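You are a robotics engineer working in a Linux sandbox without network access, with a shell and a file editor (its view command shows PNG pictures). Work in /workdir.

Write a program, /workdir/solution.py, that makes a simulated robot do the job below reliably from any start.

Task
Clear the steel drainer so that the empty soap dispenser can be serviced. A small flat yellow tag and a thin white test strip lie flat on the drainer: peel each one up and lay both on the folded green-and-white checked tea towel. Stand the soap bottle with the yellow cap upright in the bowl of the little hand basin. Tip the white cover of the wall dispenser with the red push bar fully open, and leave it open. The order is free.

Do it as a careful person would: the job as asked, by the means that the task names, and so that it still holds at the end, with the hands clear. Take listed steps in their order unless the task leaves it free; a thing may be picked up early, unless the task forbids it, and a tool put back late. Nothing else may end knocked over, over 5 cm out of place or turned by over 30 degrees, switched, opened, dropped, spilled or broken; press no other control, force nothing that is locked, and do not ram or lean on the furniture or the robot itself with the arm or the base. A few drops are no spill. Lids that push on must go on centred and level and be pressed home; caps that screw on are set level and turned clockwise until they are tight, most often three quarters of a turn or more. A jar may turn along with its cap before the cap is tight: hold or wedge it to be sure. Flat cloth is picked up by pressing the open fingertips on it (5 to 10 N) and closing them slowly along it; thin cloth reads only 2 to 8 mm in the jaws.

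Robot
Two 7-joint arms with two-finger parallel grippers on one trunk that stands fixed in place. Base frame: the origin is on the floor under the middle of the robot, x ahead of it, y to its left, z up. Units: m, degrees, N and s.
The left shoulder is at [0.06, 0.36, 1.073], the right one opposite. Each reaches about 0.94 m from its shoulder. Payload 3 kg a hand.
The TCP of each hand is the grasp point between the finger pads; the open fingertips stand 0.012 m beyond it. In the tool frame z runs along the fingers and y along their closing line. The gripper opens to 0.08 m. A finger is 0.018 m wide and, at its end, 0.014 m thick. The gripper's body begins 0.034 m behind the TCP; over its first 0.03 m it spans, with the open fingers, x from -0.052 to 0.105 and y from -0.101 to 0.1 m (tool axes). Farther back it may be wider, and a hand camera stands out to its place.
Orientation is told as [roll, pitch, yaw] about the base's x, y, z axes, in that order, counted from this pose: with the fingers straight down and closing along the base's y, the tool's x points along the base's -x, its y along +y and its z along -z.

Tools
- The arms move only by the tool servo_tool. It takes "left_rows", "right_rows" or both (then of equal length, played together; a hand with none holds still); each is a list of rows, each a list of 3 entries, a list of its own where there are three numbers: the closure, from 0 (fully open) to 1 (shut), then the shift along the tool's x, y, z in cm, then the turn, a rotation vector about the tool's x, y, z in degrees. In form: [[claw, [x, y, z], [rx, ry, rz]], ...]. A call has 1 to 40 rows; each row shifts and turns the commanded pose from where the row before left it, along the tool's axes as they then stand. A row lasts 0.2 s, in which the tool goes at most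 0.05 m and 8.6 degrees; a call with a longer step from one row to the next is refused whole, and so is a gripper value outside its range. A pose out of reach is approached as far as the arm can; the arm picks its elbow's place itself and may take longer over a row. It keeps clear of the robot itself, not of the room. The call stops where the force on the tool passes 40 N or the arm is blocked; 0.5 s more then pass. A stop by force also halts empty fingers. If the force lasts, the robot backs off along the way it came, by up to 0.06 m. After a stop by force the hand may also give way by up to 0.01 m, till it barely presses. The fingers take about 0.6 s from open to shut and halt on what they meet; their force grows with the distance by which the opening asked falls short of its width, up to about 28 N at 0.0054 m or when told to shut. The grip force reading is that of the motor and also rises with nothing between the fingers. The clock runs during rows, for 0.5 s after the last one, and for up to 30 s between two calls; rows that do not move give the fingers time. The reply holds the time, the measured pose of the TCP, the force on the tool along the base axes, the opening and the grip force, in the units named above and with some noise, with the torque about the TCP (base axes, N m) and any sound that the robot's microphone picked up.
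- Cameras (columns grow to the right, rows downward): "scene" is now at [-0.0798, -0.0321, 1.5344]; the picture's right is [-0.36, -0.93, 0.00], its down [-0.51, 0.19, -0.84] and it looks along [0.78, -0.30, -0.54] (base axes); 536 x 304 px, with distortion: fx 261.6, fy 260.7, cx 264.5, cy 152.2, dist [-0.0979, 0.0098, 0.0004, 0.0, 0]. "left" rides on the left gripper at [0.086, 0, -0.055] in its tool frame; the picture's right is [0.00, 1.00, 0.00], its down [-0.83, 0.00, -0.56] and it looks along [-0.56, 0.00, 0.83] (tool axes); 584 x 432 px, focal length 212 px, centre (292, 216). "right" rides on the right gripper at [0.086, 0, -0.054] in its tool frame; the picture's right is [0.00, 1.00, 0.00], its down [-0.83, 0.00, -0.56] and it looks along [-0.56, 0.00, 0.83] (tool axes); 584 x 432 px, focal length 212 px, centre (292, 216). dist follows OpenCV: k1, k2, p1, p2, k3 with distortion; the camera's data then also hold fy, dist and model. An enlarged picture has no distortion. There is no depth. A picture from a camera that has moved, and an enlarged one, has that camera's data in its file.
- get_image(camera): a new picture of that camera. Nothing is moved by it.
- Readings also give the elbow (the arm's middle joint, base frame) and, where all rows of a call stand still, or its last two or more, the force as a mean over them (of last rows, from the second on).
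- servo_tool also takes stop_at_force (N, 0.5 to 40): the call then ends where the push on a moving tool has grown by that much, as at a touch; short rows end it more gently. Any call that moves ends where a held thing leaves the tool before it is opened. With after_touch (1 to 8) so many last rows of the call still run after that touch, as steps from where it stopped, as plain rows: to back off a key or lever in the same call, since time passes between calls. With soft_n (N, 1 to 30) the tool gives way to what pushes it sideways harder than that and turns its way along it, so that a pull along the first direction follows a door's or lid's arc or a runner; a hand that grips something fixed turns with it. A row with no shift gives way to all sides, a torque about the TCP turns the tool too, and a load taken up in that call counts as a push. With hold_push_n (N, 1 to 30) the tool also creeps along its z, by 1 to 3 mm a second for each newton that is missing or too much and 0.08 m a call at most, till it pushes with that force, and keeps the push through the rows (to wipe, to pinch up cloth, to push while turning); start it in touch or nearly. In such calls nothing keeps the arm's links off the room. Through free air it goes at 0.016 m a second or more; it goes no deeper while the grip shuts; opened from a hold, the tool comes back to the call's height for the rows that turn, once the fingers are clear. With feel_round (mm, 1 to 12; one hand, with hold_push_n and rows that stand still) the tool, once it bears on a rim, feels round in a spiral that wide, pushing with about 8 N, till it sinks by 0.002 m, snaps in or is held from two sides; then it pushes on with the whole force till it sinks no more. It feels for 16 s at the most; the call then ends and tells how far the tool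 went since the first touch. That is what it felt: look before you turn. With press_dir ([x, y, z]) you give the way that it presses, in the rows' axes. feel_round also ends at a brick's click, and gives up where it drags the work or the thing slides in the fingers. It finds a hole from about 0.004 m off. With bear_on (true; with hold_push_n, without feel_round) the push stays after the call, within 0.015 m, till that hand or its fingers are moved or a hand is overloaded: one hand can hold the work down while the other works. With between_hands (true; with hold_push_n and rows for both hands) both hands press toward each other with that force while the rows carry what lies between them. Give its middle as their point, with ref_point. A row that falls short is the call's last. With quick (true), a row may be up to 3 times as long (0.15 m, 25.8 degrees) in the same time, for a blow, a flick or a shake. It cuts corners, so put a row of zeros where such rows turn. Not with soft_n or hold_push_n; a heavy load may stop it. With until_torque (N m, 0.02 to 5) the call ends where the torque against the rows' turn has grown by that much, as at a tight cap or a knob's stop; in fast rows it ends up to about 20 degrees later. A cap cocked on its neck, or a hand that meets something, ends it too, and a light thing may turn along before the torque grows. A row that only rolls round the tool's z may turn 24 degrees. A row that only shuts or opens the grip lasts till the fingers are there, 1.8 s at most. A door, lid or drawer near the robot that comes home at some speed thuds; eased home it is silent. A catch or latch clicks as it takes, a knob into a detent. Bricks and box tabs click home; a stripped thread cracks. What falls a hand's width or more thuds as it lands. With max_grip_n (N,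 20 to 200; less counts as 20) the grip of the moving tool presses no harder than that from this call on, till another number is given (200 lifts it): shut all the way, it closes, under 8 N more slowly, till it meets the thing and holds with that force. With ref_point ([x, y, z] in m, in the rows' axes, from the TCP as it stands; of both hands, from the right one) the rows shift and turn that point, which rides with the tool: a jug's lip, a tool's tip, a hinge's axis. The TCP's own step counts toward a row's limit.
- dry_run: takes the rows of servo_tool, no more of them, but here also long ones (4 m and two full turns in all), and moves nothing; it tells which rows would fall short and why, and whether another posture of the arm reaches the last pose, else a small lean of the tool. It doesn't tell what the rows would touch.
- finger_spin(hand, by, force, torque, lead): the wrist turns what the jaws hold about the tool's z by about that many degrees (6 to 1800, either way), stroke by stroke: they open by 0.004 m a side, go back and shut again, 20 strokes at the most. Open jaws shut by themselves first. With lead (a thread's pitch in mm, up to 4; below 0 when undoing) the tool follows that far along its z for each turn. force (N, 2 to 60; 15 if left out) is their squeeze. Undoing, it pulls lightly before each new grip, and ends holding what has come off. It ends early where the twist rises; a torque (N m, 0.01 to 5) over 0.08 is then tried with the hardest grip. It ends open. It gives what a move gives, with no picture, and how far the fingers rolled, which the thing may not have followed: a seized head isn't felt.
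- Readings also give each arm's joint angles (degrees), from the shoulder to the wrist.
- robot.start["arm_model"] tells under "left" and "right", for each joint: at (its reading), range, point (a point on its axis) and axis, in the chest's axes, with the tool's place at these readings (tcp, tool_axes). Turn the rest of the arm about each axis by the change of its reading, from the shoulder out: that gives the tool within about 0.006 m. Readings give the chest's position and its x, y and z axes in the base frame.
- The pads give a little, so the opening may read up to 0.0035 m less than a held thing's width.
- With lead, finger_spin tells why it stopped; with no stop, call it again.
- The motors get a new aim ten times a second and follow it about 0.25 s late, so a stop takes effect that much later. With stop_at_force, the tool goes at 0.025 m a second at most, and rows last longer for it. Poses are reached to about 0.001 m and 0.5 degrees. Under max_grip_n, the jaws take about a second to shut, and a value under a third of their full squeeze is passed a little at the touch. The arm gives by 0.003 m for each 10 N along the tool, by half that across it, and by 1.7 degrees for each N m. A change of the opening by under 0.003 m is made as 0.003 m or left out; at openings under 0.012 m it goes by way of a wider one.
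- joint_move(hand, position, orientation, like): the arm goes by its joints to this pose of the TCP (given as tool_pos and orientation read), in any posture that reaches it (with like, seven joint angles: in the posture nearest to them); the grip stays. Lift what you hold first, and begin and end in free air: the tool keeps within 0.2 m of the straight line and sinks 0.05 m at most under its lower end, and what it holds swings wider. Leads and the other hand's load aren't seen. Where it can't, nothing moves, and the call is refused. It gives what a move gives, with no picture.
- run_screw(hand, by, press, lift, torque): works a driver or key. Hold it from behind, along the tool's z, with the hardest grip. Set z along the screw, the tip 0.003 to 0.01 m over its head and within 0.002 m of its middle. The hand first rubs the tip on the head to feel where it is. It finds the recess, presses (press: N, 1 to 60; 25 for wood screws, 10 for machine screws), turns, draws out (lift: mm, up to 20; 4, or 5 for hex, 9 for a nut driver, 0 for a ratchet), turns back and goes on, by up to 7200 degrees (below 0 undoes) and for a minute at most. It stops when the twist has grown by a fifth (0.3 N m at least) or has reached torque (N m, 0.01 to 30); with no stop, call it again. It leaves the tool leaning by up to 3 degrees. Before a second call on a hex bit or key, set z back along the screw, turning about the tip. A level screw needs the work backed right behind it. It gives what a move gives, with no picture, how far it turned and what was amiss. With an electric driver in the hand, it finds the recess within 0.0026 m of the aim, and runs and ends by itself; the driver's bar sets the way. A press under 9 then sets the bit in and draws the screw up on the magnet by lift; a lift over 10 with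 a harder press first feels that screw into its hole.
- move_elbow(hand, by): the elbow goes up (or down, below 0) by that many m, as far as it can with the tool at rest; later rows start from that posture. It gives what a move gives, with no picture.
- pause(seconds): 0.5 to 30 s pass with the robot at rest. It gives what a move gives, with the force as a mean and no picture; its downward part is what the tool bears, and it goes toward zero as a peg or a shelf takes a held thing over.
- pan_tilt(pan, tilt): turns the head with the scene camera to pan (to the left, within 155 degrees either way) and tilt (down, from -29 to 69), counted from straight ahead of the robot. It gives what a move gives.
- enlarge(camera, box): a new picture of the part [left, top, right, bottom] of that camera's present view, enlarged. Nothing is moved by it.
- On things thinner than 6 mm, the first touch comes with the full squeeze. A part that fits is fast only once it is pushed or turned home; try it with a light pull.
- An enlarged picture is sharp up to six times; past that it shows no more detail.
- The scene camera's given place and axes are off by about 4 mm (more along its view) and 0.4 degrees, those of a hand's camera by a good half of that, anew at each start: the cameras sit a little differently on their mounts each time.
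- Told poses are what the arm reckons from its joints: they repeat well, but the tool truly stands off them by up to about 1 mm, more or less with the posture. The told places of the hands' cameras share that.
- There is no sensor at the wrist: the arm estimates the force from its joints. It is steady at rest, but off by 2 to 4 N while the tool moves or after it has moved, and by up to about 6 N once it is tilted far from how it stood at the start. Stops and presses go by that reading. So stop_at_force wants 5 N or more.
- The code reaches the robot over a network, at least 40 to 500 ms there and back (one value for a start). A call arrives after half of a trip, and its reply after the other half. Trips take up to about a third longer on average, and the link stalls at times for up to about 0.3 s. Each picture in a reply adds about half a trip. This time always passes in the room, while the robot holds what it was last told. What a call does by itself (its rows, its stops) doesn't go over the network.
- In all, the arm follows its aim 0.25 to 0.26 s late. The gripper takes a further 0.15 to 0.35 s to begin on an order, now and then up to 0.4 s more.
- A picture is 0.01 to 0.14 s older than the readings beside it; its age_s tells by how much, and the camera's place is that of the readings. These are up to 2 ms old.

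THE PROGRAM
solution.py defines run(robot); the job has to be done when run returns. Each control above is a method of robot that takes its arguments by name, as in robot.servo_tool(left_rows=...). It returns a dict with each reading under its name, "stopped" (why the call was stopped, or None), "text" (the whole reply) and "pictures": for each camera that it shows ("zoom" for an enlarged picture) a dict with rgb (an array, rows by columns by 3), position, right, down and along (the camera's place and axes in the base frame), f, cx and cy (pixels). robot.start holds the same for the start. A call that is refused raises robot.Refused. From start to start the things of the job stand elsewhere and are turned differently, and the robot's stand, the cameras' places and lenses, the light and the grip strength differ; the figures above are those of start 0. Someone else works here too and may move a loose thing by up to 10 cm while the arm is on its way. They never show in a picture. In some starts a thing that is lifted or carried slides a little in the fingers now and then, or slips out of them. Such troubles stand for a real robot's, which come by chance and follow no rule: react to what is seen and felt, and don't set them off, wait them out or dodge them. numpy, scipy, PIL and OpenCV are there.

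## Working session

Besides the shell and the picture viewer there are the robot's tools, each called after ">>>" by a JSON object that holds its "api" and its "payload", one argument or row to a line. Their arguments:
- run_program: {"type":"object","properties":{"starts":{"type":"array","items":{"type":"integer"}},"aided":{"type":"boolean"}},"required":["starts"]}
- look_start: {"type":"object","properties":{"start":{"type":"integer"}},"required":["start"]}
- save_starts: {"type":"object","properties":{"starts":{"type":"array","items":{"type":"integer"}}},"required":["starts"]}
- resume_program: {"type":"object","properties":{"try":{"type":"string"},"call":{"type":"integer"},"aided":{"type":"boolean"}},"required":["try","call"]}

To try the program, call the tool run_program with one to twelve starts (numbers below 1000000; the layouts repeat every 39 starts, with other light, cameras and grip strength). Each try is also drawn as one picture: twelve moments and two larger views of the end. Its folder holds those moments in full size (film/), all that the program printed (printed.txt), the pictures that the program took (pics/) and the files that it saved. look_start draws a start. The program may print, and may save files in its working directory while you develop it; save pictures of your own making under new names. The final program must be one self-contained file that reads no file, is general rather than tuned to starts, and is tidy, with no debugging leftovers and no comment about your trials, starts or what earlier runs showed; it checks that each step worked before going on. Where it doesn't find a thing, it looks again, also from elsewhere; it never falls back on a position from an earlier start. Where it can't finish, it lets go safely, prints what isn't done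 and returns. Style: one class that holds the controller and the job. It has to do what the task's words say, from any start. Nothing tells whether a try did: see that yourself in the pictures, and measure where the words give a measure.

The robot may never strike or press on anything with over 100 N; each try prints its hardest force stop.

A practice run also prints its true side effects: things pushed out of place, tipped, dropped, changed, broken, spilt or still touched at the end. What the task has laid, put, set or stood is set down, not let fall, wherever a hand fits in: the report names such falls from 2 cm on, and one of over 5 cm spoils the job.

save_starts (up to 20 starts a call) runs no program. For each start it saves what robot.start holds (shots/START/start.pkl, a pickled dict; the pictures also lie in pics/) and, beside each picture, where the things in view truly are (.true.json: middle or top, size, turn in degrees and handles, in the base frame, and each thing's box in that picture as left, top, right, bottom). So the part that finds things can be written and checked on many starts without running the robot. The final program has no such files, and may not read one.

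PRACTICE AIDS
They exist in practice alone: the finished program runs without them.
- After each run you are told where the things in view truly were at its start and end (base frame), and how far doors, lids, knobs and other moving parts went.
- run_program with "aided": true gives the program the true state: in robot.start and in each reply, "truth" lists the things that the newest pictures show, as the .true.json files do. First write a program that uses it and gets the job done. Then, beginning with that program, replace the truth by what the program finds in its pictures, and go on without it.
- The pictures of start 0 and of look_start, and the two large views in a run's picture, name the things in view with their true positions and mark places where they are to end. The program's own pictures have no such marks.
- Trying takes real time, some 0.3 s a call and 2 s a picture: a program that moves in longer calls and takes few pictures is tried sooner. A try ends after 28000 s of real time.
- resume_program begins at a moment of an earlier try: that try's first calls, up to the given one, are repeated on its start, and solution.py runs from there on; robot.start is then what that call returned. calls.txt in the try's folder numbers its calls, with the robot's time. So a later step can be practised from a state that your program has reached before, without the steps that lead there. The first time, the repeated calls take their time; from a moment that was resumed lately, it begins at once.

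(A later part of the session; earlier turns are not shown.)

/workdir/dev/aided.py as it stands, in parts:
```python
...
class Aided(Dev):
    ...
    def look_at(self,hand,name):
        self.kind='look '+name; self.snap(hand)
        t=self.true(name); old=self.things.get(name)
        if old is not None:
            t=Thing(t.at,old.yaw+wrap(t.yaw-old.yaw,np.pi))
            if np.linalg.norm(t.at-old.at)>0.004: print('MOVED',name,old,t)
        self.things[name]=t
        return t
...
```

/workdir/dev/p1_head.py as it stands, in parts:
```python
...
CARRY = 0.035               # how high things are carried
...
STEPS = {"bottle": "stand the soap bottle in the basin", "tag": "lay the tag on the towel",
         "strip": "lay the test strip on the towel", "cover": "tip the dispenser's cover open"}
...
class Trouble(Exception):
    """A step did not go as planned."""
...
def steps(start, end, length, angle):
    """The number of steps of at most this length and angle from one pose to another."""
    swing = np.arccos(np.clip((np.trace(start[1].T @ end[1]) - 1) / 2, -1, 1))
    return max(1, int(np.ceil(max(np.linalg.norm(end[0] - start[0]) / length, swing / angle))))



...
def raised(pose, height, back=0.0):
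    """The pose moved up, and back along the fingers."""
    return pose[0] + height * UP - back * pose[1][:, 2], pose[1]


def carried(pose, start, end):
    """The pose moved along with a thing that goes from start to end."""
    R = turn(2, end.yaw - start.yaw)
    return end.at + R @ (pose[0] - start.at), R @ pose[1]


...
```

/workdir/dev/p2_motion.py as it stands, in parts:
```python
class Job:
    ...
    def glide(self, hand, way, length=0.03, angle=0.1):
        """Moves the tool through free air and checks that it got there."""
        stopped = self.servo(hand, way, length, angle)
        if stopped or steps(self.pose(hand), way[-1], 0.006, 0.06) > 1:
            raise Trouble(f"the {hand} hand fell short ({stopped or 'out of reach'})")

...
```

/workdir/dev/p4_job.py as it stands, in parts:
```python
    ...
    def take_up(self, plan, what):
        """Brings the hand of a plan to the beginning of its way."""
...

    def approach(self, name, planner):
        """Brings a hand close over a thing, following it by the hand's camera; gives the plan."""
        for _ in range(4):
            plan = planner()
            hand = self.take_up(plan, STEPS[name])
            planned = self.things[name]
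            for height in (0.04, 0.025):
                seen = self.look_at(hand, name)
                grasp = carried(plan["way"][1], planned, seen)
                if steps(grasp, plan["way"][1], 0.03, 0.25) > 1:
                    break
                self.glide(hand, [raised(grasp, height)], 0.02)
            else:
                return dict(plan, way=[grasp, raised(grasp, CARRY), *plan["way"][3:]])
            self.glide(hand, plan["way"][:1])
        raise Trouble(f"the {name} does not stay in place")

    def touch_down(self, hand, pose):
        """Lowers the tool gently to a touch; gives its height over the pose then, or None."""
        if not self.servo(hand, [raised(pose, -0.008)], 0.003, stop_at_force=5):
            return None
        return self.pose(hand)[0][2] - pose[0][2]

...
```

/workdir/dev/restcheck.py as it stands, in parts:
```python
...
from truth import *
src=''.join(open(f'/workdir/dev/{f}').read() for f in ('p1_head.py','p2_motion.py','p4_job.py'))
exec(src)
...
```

View /workdir/view/d.png

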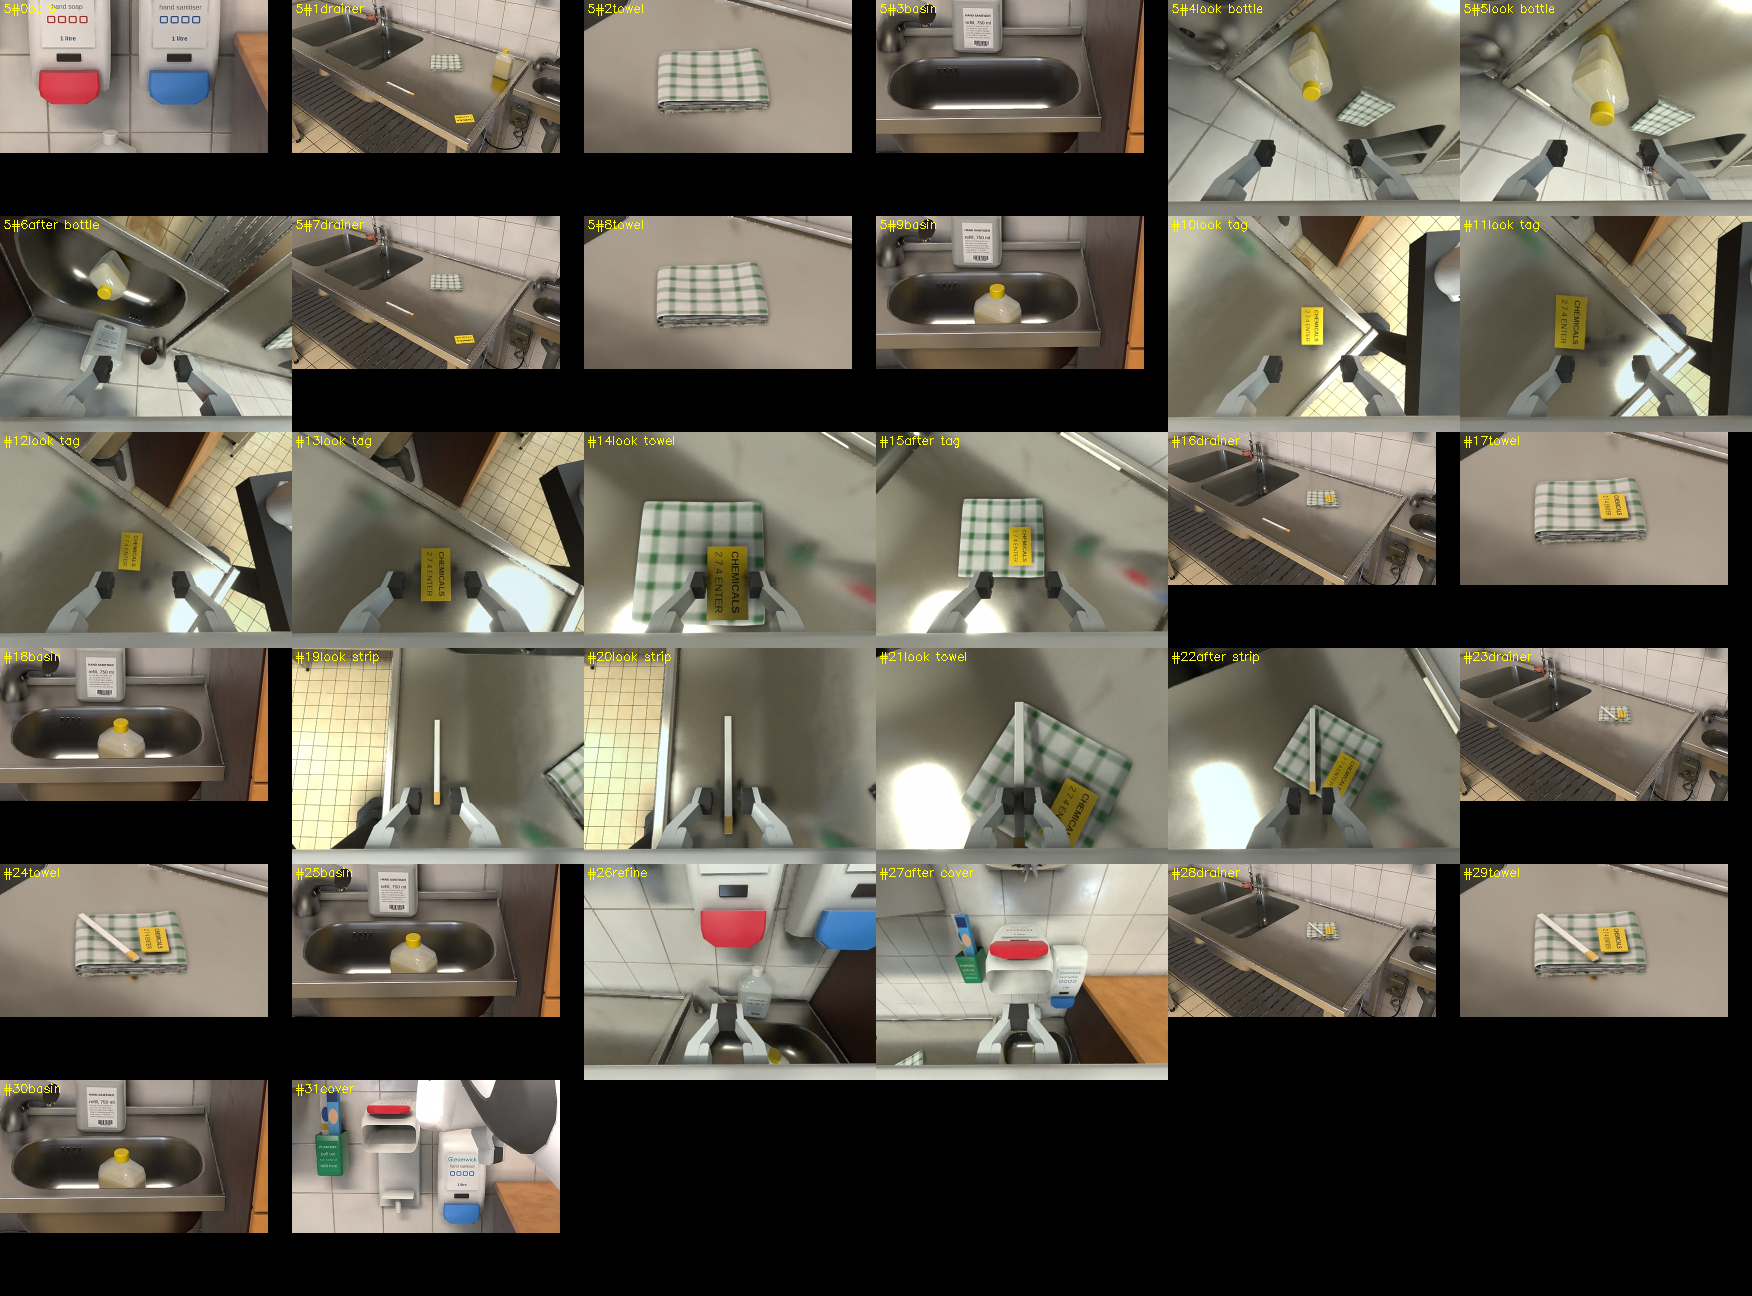

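```bash
cd /workdir/dev; python - <<'EOF'
s=open('p4_job.py').read()
a=s.index('    def approach'); b=s.index('    def touch_down')
s=s[:a]+'''    def approach(self, name, planner):
        """Brings a hand close over a thing, till its camera twice finds it in one place; gives the plan."""
        for _ in range(4):
            plan = planner()
            hand = self.take_up(plan, STEPS[name])
            planned, last = self.things[name], None
            for _ in range(4):
                seen = self.look_at(hand, name)
                grasp = carried(plan["way"][1], planned, seen)
                if steps(grasp, plan["way"][1], 0.03, 0.25) > 1:
                    break
                if last is not None and steps(grasp, last, 0.006, 0.07) == 1:
                    self.glide(hand, [raised(grasp, 0.022)], 0.02)
                    return dict(plan, way=[grasp, raised(grasp, CARRY), *plan["way"][3:]])
                self.glide(hand, [raised(grasp, 0.045)], 0.02)
                last = grasp
            self.glide(hand, plan["way"][:1])
            self.look_at(hand, name)
        raise Trouble(f"the {name} does not stay in place")

'''+s[b:]
open('p4_job.py','w').write(s)
EOF
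cat p1_head.py p2_motion.py p3a_cam.py p4_job.py devtools.py aided.py > ../solution.py
```

```text
(no output)
```

>>> {"api": "run_program", "payload": {
  "starts": [2,27,31,9,20,8,37,1,11,14,25,17],
  "aided": true
}}

```text
start 2: the program ran to its end; ended at 257 s after 135 calls; force stops 0; side effects: none; picture: runs/022_start2/film.png
truly, at the start (base frame, m): plastic code tag middle [0.146, 0.683, 0.913], turned -124.0 degrees; folded tea towel middle [0.265, 1.067, 0.92], turned -92.0 degrees; sanitiser test stick middle [0.124, 0.783, 0.914], turned -136.0 degrees; hand soap refill middle [0.276, 0.754, 0.984], turned 32.0 degrees; hand basin top [0.675, 0.623, 0.78], turned -45.0 degrees; hand soap dispenser cover middle [0.698, 0.757, 1.306], turned to 0.0 degrees (shut 0.0, open 85.0); right door of the right wall cupboard middle [0.121, 0.902, 1.834], slid to 0.0 (shut 0.0, open 0.38)
truly, at the end (base frame, m): plastic code tag middle [0.283, 1.034, 0.93], turned -166.0 degrees; folded tea towel middle [0.265, 1.067, 0.92], turned -92.0 degrees; sanitiser test stick middle [0.265, 1.09, 0.931], turned -152.0 degrees; hand soap refill middle [0.694, 0.606, 0.852], turned -3.0 degrees; hand soap dispenser cover middle [0.67, 0.73, 1.448], turned to 85.0 degrees (shut 0.0, open 85.0)
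truly, parts that move: hand soap dispenser cover turns from 0 (shut) to 85 (open) degrees: 0 at the start, 0 to 85 on the way, 85 at the end; right door of the right wall cupboard slides from 0 (shut) to 380 (open) mm: 0 at the start, 0 to 0 on the way, 0 at the end; hand soap push bar slides from 0 (shut) to 12 (open) mm: -0 at the start, -0 to -0 on the way, -0 at the end; hand sanitiser push bar slides from 0 (shut) to 12 (open) mm: -0 at the start, -0 to -0 on the way, -0 at the end; hand sanitiser dispenser cover turns from 0 (shut) to 85 (open) degrees: 0 at the start, 0 to 0 on the way, 0 at the end
 g 0.0198 0.1 clr 0.107 dq 2
  t203.9 joint l [-0.5573  0.5971  1.3211] q [-83, -22, 0, 126, -79, 85, -24] F [-0.8 -2.1 -1.6] g 0.0198 0.0 clr 0.087 dq 2
  t205.6 joint l [-0.2664  0.3788  1.2649] q [-66, -14, 14, 131, -105, 68, -36] F [-0.4 -1.1 -1. ] g 0.0198 0.0 clr 0.116 dq 4
  t208.0 joint l [-0.2178  0.0003  1.13  ] q [-51, -6, 30, 136, -131, 51, -47] F [ 0.5  1.3 -1.7] g 0.0198 0.1 clr 0.112 dq 3
  t209.6 servo l [-0.2178  0.0004  1.13  ] q [-51, -6, 30, 136, -131, 51, -47] F [ 0.4  1.4 -1.6] g 0.0 32.1 clr 0.112
  t211.8 servo l [-0.1375 -0.0105  1.1303] q [-51, 8, 28, 122, -134, 52, -52] F [ 1.3 -0.1 -3.2] g 0.0 31.6 clr 0.057
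  t215.6 servo l [-0.088  -0.0008  1.1305] q [-54, 16, 30, 113, -137, 50, -55] F [-0.6  0.8 -1.9] g 0.0 32.0 clr 0.009
  t224.5 servo l [-0.2626  0.0016  1.3574] q [-54, -28, 24, 126, -103, 25, -79] F [ 1.1  0.1 -3.5] g 0.0 31.8 clr 0.007
  t227.2 servo l [-0.2611  0.0012  1.4316] q [-53, -27, 22, 119, -89, 23, -96] F [ 0.8  1.5 -4.9] g 0.0 32.1 clr 0.006
  t231.3 servo l [-0.2558  0.0002  1.4562] q [-52, -26, 21, 116, -85, 24, -101] F [ 0.1  0.4 -6.9] g 0.0 31.9 clr 0.001 stopped in row 16 (left hand): the force on the tool changed..
  t234.0 servo l [-0.2803 -0.0001  1.4552] q [-50, -30, 20, 119, -83, 24, -102] F [ 1.8  0.4 -2. ] g 0.0 32.1 clr 0.025
  t235.6 servo l [-0.3454  0.0009  1.4556] q [-45, -41, 17, 128, -77, 25, -107] F [ 1.   1.8 -2.7] g 0.0 31.8 clr 0.083
=== END cover real 50
  t237.8 joint l [-0.3941 -0.0117  1.6441] q [-45, -37, 18, 106, -63, 32, -98] F [ 0.1  1.4 -2.9] g 0.0 31.8 clr 0.090 dq 0
  t239.5 joint l [-0.4855 -0.0031  1.7938] q [-42, -33, 18, 83, -52, 40, -88] F [ 0.6  0.2 -3.7] g 0.0 31.8 clr 0.091 dq 2
  t241.1 joint l [-0.6033  0.0209  1.8959] q [-42, -30, 19, 60, -38, 47, -78] F [ 1.2 -0.6 -2.1] g 0.0 32.3 clr 0.073 dq 2
  t242.7 joint l [-0.5426  0.1696  1.7877] q [-60, -40, 14, 79, -41, 62, -75] F [-0.8  0.2 -0.5] g 0.0 32.0 clr 0.051 dq 2
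  t244.3 joint l [-0.6074  0.3257  1.6571] q [-77, -49, 9, 97, -44, 78, -71] F [ 0.2 -0.9 -0.8] g 0.0 31.5 clr 0.052 dq 3
  t246.1 joint l [-0.7811  0.2505  1.6417] q [-96, -55, 5, 79, -23, 109, -49] F [-0.  -0.1 -1.6] g 0.0 31.7 clr 0.053 dq 3
  t248.6 joint l [-0.8195  0.0602  1.585 ] q [-117, -60, 2, 60, -2, 140, -27] F [-1.8 -0.7 -1.1] g 0.0 32.4 clr 0.112 dq 3
SURVEY {'towel': ([-0.145, 0.525, 0.911], -137), 'bottle': ([-0.168, -0.104, 0.78], -48), 'tag': ([-0.156, 0.489, 0.929], -211), 'strip': ([-0.129, 0.542, 0.929], -197)} 85.0
The job is done.

start 27: the program ran to its end; ended at 221 s after 134 calls; force stops 0; side effects: none; picture: runs/022_start27/film.png
truly, at the start (base frame, m): plastic code tag middle [0.435, -0.057, 0.913], turned -158.0 degrees; folded tea towel middle [0.766, 0.063, 0.92], turned -147.0 degrees; sanitiser test stick middle [0.539, 0.021, 0.914], turned -161.0 degrees; hand soap refill middle [0.81, -0.339, 0.984], turned -36.0 degrees; hand basin top [0.552, -0.605, 0.78], turned -135.0 degrees; hand soap dispenser cover middle [0.686, -0.627, 1.306], turned to 0.0 degrees (shut 0.0, open 85.0)
truly, at the end (base frame, m): plastic code tag middle [0.747, 0.093, 0.93], turned -147.0 degrees; folded tea towel middle [0.766, 0.063, 0.92], turned -147.0 degrees; sanitiser test stick middle [0.778, 0.043, 0.931], turned -177.0 degrees; hand soap refill middle [0.535, -0.622, 0.852], turned -72.0 degrees; hand soap dispenser cover middle [0.659, -0.6, 1.448], turned to 85.0 degrees (shut 0.0, open 85.0); hand soap push bar middle [0.568, -0.509, 1.474], slid to -0.0 (shut 0.0, open 0.012)
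truly, parts that move: hand soap dispenser cover turns from 0 (shut) to 85 (open) degrees: 0 at the start, 0 to 85 on the way, 85 at the end; hand soap push bar slides from 0 (shut) to 12 (open) mm: -0 at the start, -0 to -0 on the way, -0 at the end; hand sanitiser push bar slides from 0 (shut) to 12 (open) mm: -0 at the start, -0 to -0 on the way, -0 at the end; hand sanitiser dispenser cover turns from 0 (shut) to 85 (open) degrees: 0 at the start, 0 to 0 on the way, 0 at the end; valve plunger slides from 0 (shut) to 5 (open) mm: -0 at the start, -0 to -0 on the way, -0 at the end
0] F [-0.4 -1.3 -0.1] g 0.0595 0.1 clr 0.112 dq 1
  t171.0 joint r [-0.3288 -0.211   1.4149] q [46, -41, -27, 110, -74, 130, -18] F [-0.9 -1.2 -2.8] g 0.0595 0.2 clr 0.067 dq 62
  t172.8 joint r [-0.3026 -0.17    1.4415] q [29, -35, -17, 117, -84, 113, -21] F [-0.7 -0.4 -2. ] g 0.0595 0.1 clr 0.061 dq 4
  t174.2 joint r [-0.2749 -0.1102  1.4385] q [17, -30, -10, 124, -96, 98, -23] F [-0.1  1.3 -0.3] g 0.0595 0.1 clr 0.076 dq 3
  t175.5 joint r [-0.243  -0.0462  1.3841] q [5, -26, -2, 132, -108, 83, -26] F [ 0.8  1.8 -1.9] g 0.0595 0.0 clr 0.141 dq 2
  t176.9 joint r [-0.2169 -0.003   1.276 ] q [-7, -21, 5, 140, -119, 68, -29] F [0.2 1.6 1. ] g 0.0595 0.1 clr 0.108 dq 0
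  t178.3 joint r [-0.2184 -0.0005  1.13  ] q [-19, -16, 11, 148, -132, 51, -31] F [1.1 2.  2. ] g 0.0595 0.2 clr 0.072 dq 2
  t180.3 servo r [-0.2184 -0.0002  1.1304] q [-19, -16, 11, 147, -132, 51, -31] F [1.  2.3 1.8] g 0.0 16.4 clr 0.072
  t182.4 servo r [-0.1372  0.0004  1.1296] q [-22, -4, 8, 135, -137, 49, -30] F [0.3 2.1 1.3] g 0.0 16.4 clr 0.053
  t185.3 servo r [-0.0879 -0.0001  1.1298] q [-23, 3, 6, 126, -140, 47, -30] F [1.1 1.3 0.3] g 0.0 16.0 clr 0.015
  t194.1 servo r [-0.2621  0.0004  1.3579] q [-19, -35, 8, 136, -102, 33, -70] F [-0.4  1.3 -1.1] g 0.0 16.3 clr 0.019
  t196.9 servo r [-0.2602  0.0004  1.4327] q [-18, -34, 6, 127, -91, 32, -85] F [ 1.3  1.1 -0.4] g 0.0 16.6 clr 0.017
  t200.8 servo r [-0.2551  0.0003  1.4586] q [-18, -33, 6, 124, -89, 32, -88] F [-0.1  1.7 -1.1] g 0.0 16.9 clr 0.013 stopped in row 15 (right hand): the force on the tool change..
  t203.5 servo r [-0.2807  0.0011  1.4576] q [-17, -37, 7, 127, -87, 34, -89] F [1.9 0.8 1.3] g 0.0 16.1 clr 0.038
  t205.1 servo r [-0.3444 -0.0003  1.4582] q [-14, -46, 10, 133, -80, 38, -94] F [1.9 0.6 1. ] g 0.0 17.2 clr 0.101
=== END cover real 74
  t207.3 joint r [-0.3994 -0.1319  1.5927] q [-18, -50, 8, 113, -50, 63, -75] F [-0.6  0.8 -0.5] g 0.0 16.4 clr 0.096 dq 0
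  t208.8 joint r [-0.4206 -0.1775  1.5424] q [-17, -49, 6, 105, -33, 87, -60] F [-0.4  0.9  0.6] g 0.0 16.8 clr 0.104 dq 1
  t210.4 joint r [-0.4813 -0.1861  1.4958] q [-16, -47, 3, 98, -16, 111, -45] F [-0.2 -1.6 -0.3] g 0.0 16.5 clr 0.108 dq 0
  t212.0 joint r [-0.5726 -0.1868  1.4777] q [-14, -45, 0, 90, 0, 135, -29] F [-0.1 -0.8 -0.9] g 0.0 17.1 clr 0.117 dq 1
SURVEY {'towel': ([-0.49, 0.544, 0.911], -102), 'bottle': ([-0.169, -0.104, 0.78], -27), 'tag': ([-0.525, 0.552, 0.929], -102), 'strip': ([-0.467, 0.538, 0.929], -132)} 85.0
The job is done.

start 31: the program ran to its end; ended at 261 s after 140 calls; force stops 0; side effects: none; picture: runs/022_start31/film.png
truly, at the start (base frame, m): plastic code tag middle [0.564, 0.067, 0.913], turned -127.0 degrees; folded tea towel middle [0.798, -0.019, 0.92], turned 71.0 degrees; sanitiser test stick middle [0.638, 0.066, 0.914], turned 36.0 degrees; hand soap refill middle [0.699, -0.277, 0.984], turned 109.0 degrees; hand basin top [0.552, -0.605, 0.78], turned -135.0 degrees; hand soap dispenser cover middle [0.686, -0.627, 1.306], turned to 0.0 degrees (shut 0.0, open 85.0)
truly, at the end (base frame, m): plastic code tag middle [0.754, -0.025, 0.93], turned -109.0 degrees; folded tea towel middle [0.798, -0.019, 0.92], turned 71.0 degrees; sanitiser test stick middle [0.822, -0.03, 0.931], turned 41.0 degrees; hand soap refill middle [0.535, -0.623, 0.852], turned 75.0 degrees; hand soap dispenser cover middle [0.659, -0.6, 1.448], turned to 85.0 degrees (shut 0.0, open 85.0); hand soap push bar middle [0.568, -0.509, 1.475], slid to -0.0 (shut 0.0, open 0.012)
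truly, parts that move: hand soap dispenser cover turns from 0 (shut) to 85 (open) degrees: 0 at the start, 0 to 85 on the way, 85 at the end; hand soap push bar slides from 0 (shut) to 12 (open) mm: -0 at the start, -0 to -0 on the way, -0 at the end; hand sanitiser dispenser cover turns from 0 (shut) to 85 (open) degrees: 0 at the start, 0 to 0 on the way, 0 at the end; hand sanitiser push bar slides from 0 (shut) to 12 (open) mm: -0 at the start, -0 to -0 on the way, -0 at the end; valve plunger slides from 0 (shut) to 5 (open) mm: -0 at the start, -0 to -0 on the way, -0 at the end; right door of the right wall cupboard slides from 0 (shut) to 380 (open) mm: 0 at the start, 0 to 0 on the way, 0 at the end; towel dispenser cover turns from 0 (shut) to 54 (open) degrees: 0 at the start, 0 to 0 on the way, 0 at the end
] F [-0.1  0.8 -2.1] g 0.02 0.0 clr 0.111 dq 1
  t206.0 joint r [-0.3287 -0.2115  1.415 ] q [45, -41, -27, 110, -75, 130, -18] F [ 0.1  1.3 -1.8] g 0.02 0.0 clr 0.067 dq 62
  t208.1 joint r [-0.3028 -0.1701  1.4418] q [28, -35, -17, 117, -84, 112, -21] F [-0.8  2.9 -3.6] g 0.02 0.0 clr 0.061 dq 4
  t209.6 joint r [-0.2747 -0.1101  1.4381] q [17, -30, -10, 124, -96, 98, -24] F [-0.5  1.6 -3.7] g 0.02 0.0 clr 0.076 dq 3
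  t211.2 joint r [-0.2424 -0.0464  1.3849] q [5, -26, -2, 132, -108, 82, -26] F [-1.6  0.8 -5.2] g 0.02 0.0 clr 0.140 dq 2
  t212.7 joint r [-0.2167 -0.0031  1.2757] q [-7, -20, 5, 140, -119, 68, -29] F [-1.2  0.6 -4.7] g 0.02 0.1 clr 0.108 dq 1
  t214.4 joint r [-0.2179  0.0005  1.1297] q [-20, -17, 9, 148, -140, 48, -26] F [-1.8 -1.3 -4.9] g 0.02 0.0 clr 0.058 dq 10
  t216.1 servo r [-0.2177  0.0006  1.1297] q [-19, -17, 9, 148, -140, 47, -26] F [-1.  -0.8 -4.9] g 0.0 16.4 clr 0.059
  t218.9 servo r [-0.1376 -0.0006  1.1308] q [-22, -4, 8, 135, -137, 49, -31] F [-1.4 -0.6 -3.9] g 0.0 16.6 clr 0.054
  t221.9 servo r [-0.088   0.0006  1.1301] q [-23, 3, 6, 126, -140, 47, -30] F [-1.8 -1.  -3.9] g 0.0 16.7 clr 0.015
  t230.8 servo r [-0.2609 -0.0004  1.3579] q [-21, -35, 9, 136, -102, 32, -70] F [-0.4 -2.4 -5.4] g 0.0 16.2 clr 0.018
  t233.8 servo r [-0.2594 -0.0001  1.4326] q [-20, -34, 7, 127, -91, 31, -84] F [-2.1 -1.1 -4.4] g 0.0 16.2 clr 0.016
  t238.0 servo r [-0.2551 -0.0003  1.4587] q [-19, -33, 6, 124, -88, 31, -89] F [-2.5 -0.7 -4.7] g 0.0 16.8 clr 0.012 stopped in row 16 (right hand): the force on the tool change..
  t240.8 servo r [-0.2807 -0.0004  1.4581] q [-18, -37, 7, 127, -85, 33, -91] F [-0.4 -1.3 -4.4] g 0.0 16.2 clr 0.038
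  t242.5 servo r [-0.3449  0.0003  1.4578] q [-15, -46, 10, 133, -79, 38, -95] F [-2.8 -0.6 -4.8] g 0.0 15.9 clr 0.102
=== END cover real 72
  t245.2 joint r [-0.4062 -0.1461  1.6543] q [-5, -50, 1, 108, -56, 57, -80] F [-0.1 -0.4 -6.1] g 0.0 16.1 clr 0.142 dq 1
  t247.3 joint r [-0.484  -0.3135  1.7272] q [4, -54, -9, 83, -34, 76, -64] F [-0.3 -1.7 -3.2] g 0.0 16.3 clr 0.174 dq 1
  t249.2 joint r [-0.4981 -0.2321  1.5867] q [-5, -50, -5, 87, -17, 105, -47] F [ 0.2 -0.6 -3.3] g 0.0 16.5 clr 0.135 dq 0
  t251.0 joint r [-0.5719 -0.1861  1.4772] q [-14, -45, 0, 90, -1, 135, -29] F [ 0.6 -1.2 -0.5] g 0.0 16.8 clr 0.118 dq 1
SURVEY {'towel': ([-0.409, 0.508, 0.911], 116), 'bottle': ([-0.168, -0.105, 0.78], 120), 'tag': ([-0.436, 0.473, 0.929], -64), 'strip': ([-0.385, 0.518, 0.929], 86)} 85.0
The job is done.

start 9: the program ran to its end; ended at 195 s after 132 calls; force stops 0; side effects: none; picture: runs/022_start9/film.png
truly, at the start (base frame, m): plastic code tag middle [0.533, 0.31, 0.913], turned 153.0 degrees; folded tea towel middle [0.629, 0.779, 0.92], turned -139.0 degrees; sanitiser test stick middle [0.397, 0.373, 0.914], turned 116.0 degrees; hand soap refill middle [0.534, 0.578, 0.984], turned 22.0 degrees; hand soap dispenser cover middle [0.879, 0.092, 1.306], turned to 0.0 degrees (shut 0.0, open 85.0); upper linen drawer middle [0.623, -0.59, 1.074], slid to 0.0 (shut 0.0, open 0.336); hand sanitiser push bar middle [0.841, -0.086, 1.18], slid to -0.0 (shut 0.0, open 0.012); hand sanitiser dispenser cover middle [0.879, -0.086, 1.306], turned to 0.0 degrees (shut 0.0, open 85.0)
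truly, at the end (base frame, m): plastic code tag middle [0.641, 0.814, 0.93], turned 146.0 degrees; folded tea towel middle [0.629, 0.779, 0.92], turned -139.0 degrees; sanitiser test stick middle [0.614, 0.763, 0.931], turned 161.0 degrees; hand soap refill middle [0.768, -0.012, 0.852], turned -13.0 degrees; hand soap dispenser cover middle [0.84, 0.092, 1.448], turned to 85.0 degrees (shut 0.0, open 85.0); upper linen drawer middle [0.623, -0.59, 1.074], slid to 0.0 (shut 0.0, open 0.336)
truly, parts that move: hand soap dispenser cover turns from 0 (shut) to 85 (open) degrees: 0 at the start, 0 to 85 on the way, 85 at the end; upper linen drawer slides from 0 (shut) to 336 (open) mm: 0 at the start, 0 to 0 on the way, 0 at the end; hand sanitiser push bar slides from 0 (shut) to 12 (open) mm: -0 at the start, -0 to -0 on the way, -0 at the end; hand sanitiser dispenser cover turns from 0 (shut) to 85 (open) degrees: 0 at the start, 0 to 0 on the way, 0 at the end; hand soap push bar slides from 0 (shut) to 12 (open) mm: -0 at the start, -0 to -0 on the way, -0 at the end
, -27] F [-1.9 -0.2  1.1] g 0.0198 0.1 clr 0.163 dq 1
  t150.6 joint l [-0.5049  0.2889  1.619 ] q [21, -34, 2, 95, -64, 82, -39] F [-2.3 -0.4  1.4] g 0.0198 0.0 clr 0.125 dq 2
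  t151.8 joint l [-0.477   0.2552  1.6104] q [26, -34, 2, 104, -80, 76, -50] F [-1.4  0.2 -0.4] g 0.0198 0.0 clr 0.097 dq 3
  t152.9 joint l [-0.378   0.1263  1.5212] q [33, -25, -2, 112, -96, 60, -46] F [-3.3  0.3  1.9] g 0.0198 0.1 clr 0.096 dq 1
  t154.8 joint l [-0.3429 -0.008   1.3642] q [38, -16, -4, 120, -112, 41, -42] F [-2.6 -0.4  0.9] g 0.0198 0.0 clr 0.167 dq 2
  t156.1 joint l [-0.391  -0.0985  1.1625] q [39, -8, -2, 128, -128, 24, -37] F [-3.4  1.1  0.1] g 0.0198 0.0 clr 0.090 dq 7
  t158.3 joint l [-0.218   0.0007  1.1302] q [34, 13, -5, 113, -125, 51, -40] F [-2.7  0.3  0.7] g 0.0198 0.1 clr 0.117 dq 15
  t159.6 servo l [-0.218   0.0007  1.1301] q [34, 14, -5, 113, -125, 51, -40] F [-2.6  0.3  0.7] g 0.0 34.8 clr 0.116
  t161.3 servo l [-0.138  -0.0001  1.1307] q [31, 24, -9, 96, -140, 36, -30] F [-4.   1.   1.3] g 0.0 34.7 clr 0.054
  t164.1 servo l [-0.0889 -0.0005  1.1291] q [28, 33, -9, 83, -138, 30, -32] F [-3.   0.7  0. ] g 0.0 34.9 clr 0.016
  t172.6 servo l [-0.2614  0.001   1.3583] q [33, -5, -8, 106, -115, 28, -63] F [-2.6  0.5  0.2] g 0.0 35.1 clr 0.018
  t175.4 servo l [-0.2607  0.0013  1.4341] q [32, -4, -8, 98, -100, 24, -79] F [-2.1  1.   0.7] g 0.0 34.6 clr 0.018
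  t179.1 servo l [-0.2536  0.0001  1.4583] q [32, -3, -8, 94, -93, 24, -87] F [-4.2  0.5 -0.5] g 0.0 35.4 clr 0.011 stopped in row 15 (left hand): the force on the tool changed..
  t181.4 servo l [-0.279   0.0004  1.4573] q [32, -7, -7, 99, -94, 26, -86] F [-2.5  1.6  1. ] g 0.0 34.8 clr 0.036
  t182.8 servo l [-0.3432  0.0002  1.4577] q [33, -17, -3, 110, -95, 30, -86] F [-1.9  1.4  1.6] g 0.0 34.9 clr 0.100
=== END cover real 65
  t184.9 joint l [-0.397   0.1256  1.549 ] q [30, -27, 0, 107, -79, 54, -71] F [-3.  -0.4  1.8] g 0.0 34.9 clr 0.104 dq 2
  t186.2 joint l [-0.4998  0.2227  1.5734] q [21, -37, 6, 105, -61, 76, -58] F [-1.9  0.5  1.3] g 0.0 34.3 clr 0.121 dq 2
  t187.7 joint l [-0.6923  0.3254  1.5762] q [12, -49, 3, 90, -32, 108, -43] F [-1.3 -1.1  0.4] g 0.0 34.9 clr 0.118 dq 1
  t189.3 joint l [-0.9222  0.2673  1.5436] q [1, -60, 0, 76, 0, 140, -29] F [-1.1 -0.1  0.5] g 0.0 34.9 clr 0.100 dq 1
SURVEY {'towel': ([-0.308, 0.687, 0.911], -139), 'bottle': ([-0.169, -0.104, 0.78], -13), 'tag': ([-0.296, 0.722, 0.929], 146), 'strip': ([-0.323, 0.671, 0.929], 161)} 85.0
The job is done.

start 20: the program ran to its end; ended at 442 s after 272 calls; force stops 0; side effects: none; picture: runs/022_start20/film.png
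truly, at the start (base frame, m): plastic code tag middle [0.379, 0.035, 0.913], turned -30.0 degrees; folded tea towel middle [0.775, 0.351, 0.92], turned 12.0 degrees; sanitiser test stick middle [0.369, 0.313, 0.914], turned -110.0 degrees; hand soap refill middle [0.586, 0.202, 0.984], turned 23.0 degrees; hand basin top [0.768, -0.287, 0.78], turned -90.0 degrees; hand soap dispenser cover middle [0.879, -0.208, 1.306], turned to 0.0 degrees (shut 0.0, open 85.0); right door of the right wall cupboard middle [0.574, 0.303, 1.834], slid to 0.0 (shut 0.0, open 0.38)
truly, at the end (base frame, m): plastic code tag middle [0.763, 0.316, 0.93], turned -3.0 degrees; folded tea towel middle [0.775, 0.35, 0.92], turned 12.0 degrees; sanitiser test stick middle [0.772, 0.373, 0.931], turned -18.0 degrees; hand soap refill middle [0.768, -0.313, 0.852], turned -23.0 degrees; hand soap dispenser cover middle [0.84, -0.208, 1.448], turned to 85.0 degrees (shut 0.0, open 85.0); hand soap push bar middle [0.712, -0.208, 1.475], slid to -0.0 (shut 0.0, open 0.012)
truly, parts that move: hand soap dispenser cover turns from 0 (shut) to 85 (open) degrees: 0 at the start, 0 to 85 on the way, 85 at the end; right door of the right wall cupboard slides from 0 (shut) to 380 (open) mm: 0 at the start, 0 to 0 on the way, 0 at the end; hand soap push bar slides from 0 (shut) to 12 (open) mm: -0 at the start, -0 to -0 on the way, -0 at the end; hand sanitiser push bar slides from 0 (shut) to 12 (open) mm: -0 at the start, -0 to -0 on the way, -0 at the end; hand sanitiser dispenser cover turns from 0 (shut) to 85 (open) degrees: 0 at the start, 0 to 0 on the way, 0 at the end
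91, 1, -75, 122, 3, 43, -15] F [ 0.4 -0.5  0.6] g 0.0602 0.0 clr 0.141 dq 14
  t395.2 joint r [-0.2993 -0.0159  1.0741] q [66, 1, -50, 122, -21, 43, -17] F [ 0.8 -0.7  0.1] g 0.0602 0.1 clr 0.132 dq 1
  t396.6 joint r [-0.286  -0.0355  1.0773] q [51, 2, -35, 122, -44, 45, -20] F [1.3 0.1 0.4] g 0.0602 0.2 clr 0.117 dq 3
  t398.1 joint r [-0.2674 -0.0473  1.0874] q [40, 4, -23, 122, -67, 46, -24] F [ 0.6 -1.   0.7] g 0.0602 0.0 clr 0.107 dq 2
  t399.5 joint r [-0.2477 -0.045   1.1014] q [30, 4, -12, 122, -91, 46, -27] F [-0.1 -1.3 -0.1] g 0.0602 0.1 clr 0.106 dq 1
  t400.9 joint r [-0.2298 -0.0282  1.1163] q [19, 6, -1, 122, -114, 47, -30] F [ 1.3 -3.1  0.6] g 0.0602 0.0 clr 0.106 dq 0
  t402.5 joint r [-0.2178 -0.0003  1.1295] q [9, 6, 8, 122, -143, 45, -29] F [ 0.8 -2.8 -0.7] g 0.0602 0.1 clr 0.107 dq 6
  t404.4 servo r [-0.2179 -0.0004  1.1295] q [9, 6, 8, 122, -143, 45, -29] F [ 1.  -2.9 -0.6] g 0.0 19.1 clr 0.107
  t406.1 servo r [-0.1376  0.0104  1.1302] q [10, 20, 8, 104, -136, 44, -37] F [-0.5 -2.8  0.8] g 0.0 18.7 clr 0.052
  t409.0 servo r [-0.0882 -0.0002  1.1305] q [8, 27, 7, 93, -136, 40, -40] F [ 0.3 -2.   0.1] g 0.0 19.0 clr 0.009
  t417.7 servo r [-0.2611 -0.0011  1.3583] q [9, -11, 7, 113, -112, 30, -64] F [ 0.5 -2.5 -2.5] g 0.0 18.5 clr 0.006
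  t420.4 servo r [-0.26   -0.0006  1.4338] q [9, -11, 6, 105, -98, 27, -80] F [ 0.1 -3.  -1.3] g 0.0 19.1 clr 0.004
  t423.9 servo r [-0.255  -0.0006  1.4574] q [9, -10, 6, 102, -94, 26, -85] F [ 0.1 -2.7 -2.4] g 0.0 18.7 clr -0.001 stopped in row 15 (right hand): the force on the tool change..
  t426.4 servo r [-0.2797 -0.0005  1.4567] q [9, -14, 6, 106, -94, 27, -84] F [ 1.7 -2.1 -0.1] g 0.0 19.2 clr 0.024
  t427.9 servo r [-0.3446 -0.0014  1.4563] q [10, -25, 7, 117, -91, 28, -86] F [ 2.2 -2.5 -0.3] g 0.0 18.9 clr 0.087
=== END cover real 74
  t429.7 joint r [-0.5369  0.0606  1.5837] q [32, -41, 8, 113, -64, 51, -69] F [ 0.1 -2.5  0.2] g 0.0 19.1 clr 0.104 dq 2
  t431.8 joint r [-0.4724 -0.0872  1.5021] q [17, -38, 6, 110, -43, 69, -56] F [ 1.6 -1.3  1. ] g 0.0 18.5 clr 0.155 dq 0
  t433.2 joint r [-0.4892 -0.1954  1.4144] q [2, -34, 2, 108, -22, 87, -43] F [0.8 0.5 1.7] g 0.0 18.4 clr 0.139 dq 0
  t434.6 joint r [-0.5384 -0.2426  1.3607] q [-14, -30, -1, 105, 0, 105, -30] F [1.1 0.3 0.1] g 0.0 18.9 clr 0.129 dq 1
SURVEY {'towel': ([-0.162, 0.558, 0.911], 12), 'bottle': ([-0.169, -0.105, 0.78], -23), 'tag': ([-0.174, 0.524, 0.929], -3), 'strip': ([-0.165, 0.581, 0.929], -18)} 85.0
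The job is done.

start 8: the program ran to its end; ended at 256 s after 150 calls; force stops 0; side effects: none; picture: runs/022_start8/film.png
truly, at the start (base frame, m): plastic code tag middle [0.489, -0.092, 0.913], turned -79.0 degrees; folded tea towel middle [0.703, -0.24, 0.92], turned -124.0 degrees; sanitiser test stick middle [0.467, 0.049, 0.914], turned -147.0 degrees; hand soap refill middle [0.529, -0.291, 0.984], turned -138.0 degrees; hand basin top [0.411, -0.605, 0.78], turned -135.0 degrees; hand soap dispenser cover middle [0.545, -0.627, 1.306], turned to 0.0 degrees (shut 0.0, open 85.0)
truly, at the end (base frame, m): plastic code tag middle [0.739, -0.242, 0.93], turned -109.0 degrees; folded tea towel middle [0.703, -0.24, 0.92], turned -124.0 degrees; sanitiser test stick middle [0.684, -0.226, 0.931], turned -94.0 degrees; hand soap refill middle [0.393, -0.62, 0.852], turned -173.0 degrees; hand basin top [0.411, -0.605, 0.78], turned -135.0 degrees; hand soap dispenser cover middle [0.518, -0.6, 1.448], turned to 85.0 degrees (shut 0.0, open 85.0); hand soap push bar middle [0.427, -0.509, 1.475], slid to -0.0 (shut 0.0, open 0.012)
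truly, parts that move: hand soap dispenser cover turns from 0 (shut) to 85 (open) degrees: 0 at the start, 0 to 85 on the way, 85 at the end; hand soap push bar slides from 0 (shut) to 12 (open) mm: -0 at the start, -0 to -0 on the way, -0 at the end; hand sanitiser dispenser cover turns from 0 (shut) to 85 (open) degrees: 0 at the start, 0 to 0 on the way, 0 at the end; hand sanitiser push bar slides from 0 (shut) to 12 (open) mm: -0 at the start, -0 to -0 on the way, -0 at the end; valve plunger slides from 0 (shut) to 5 (open) mm: -0 at the start, -0 to -0 on the way, -0 at the end; right door of the right wall cupboard slides from 0 (shut) to 380 (open) mm: 0 at the start, 0 to 0 on the way, 0 at the end
3] q [-14, -45, 0, 75, 0, 140, -29] F [-2.2  0.2  0. ] g 0.0197 0.0 clr 0.090 dq 1
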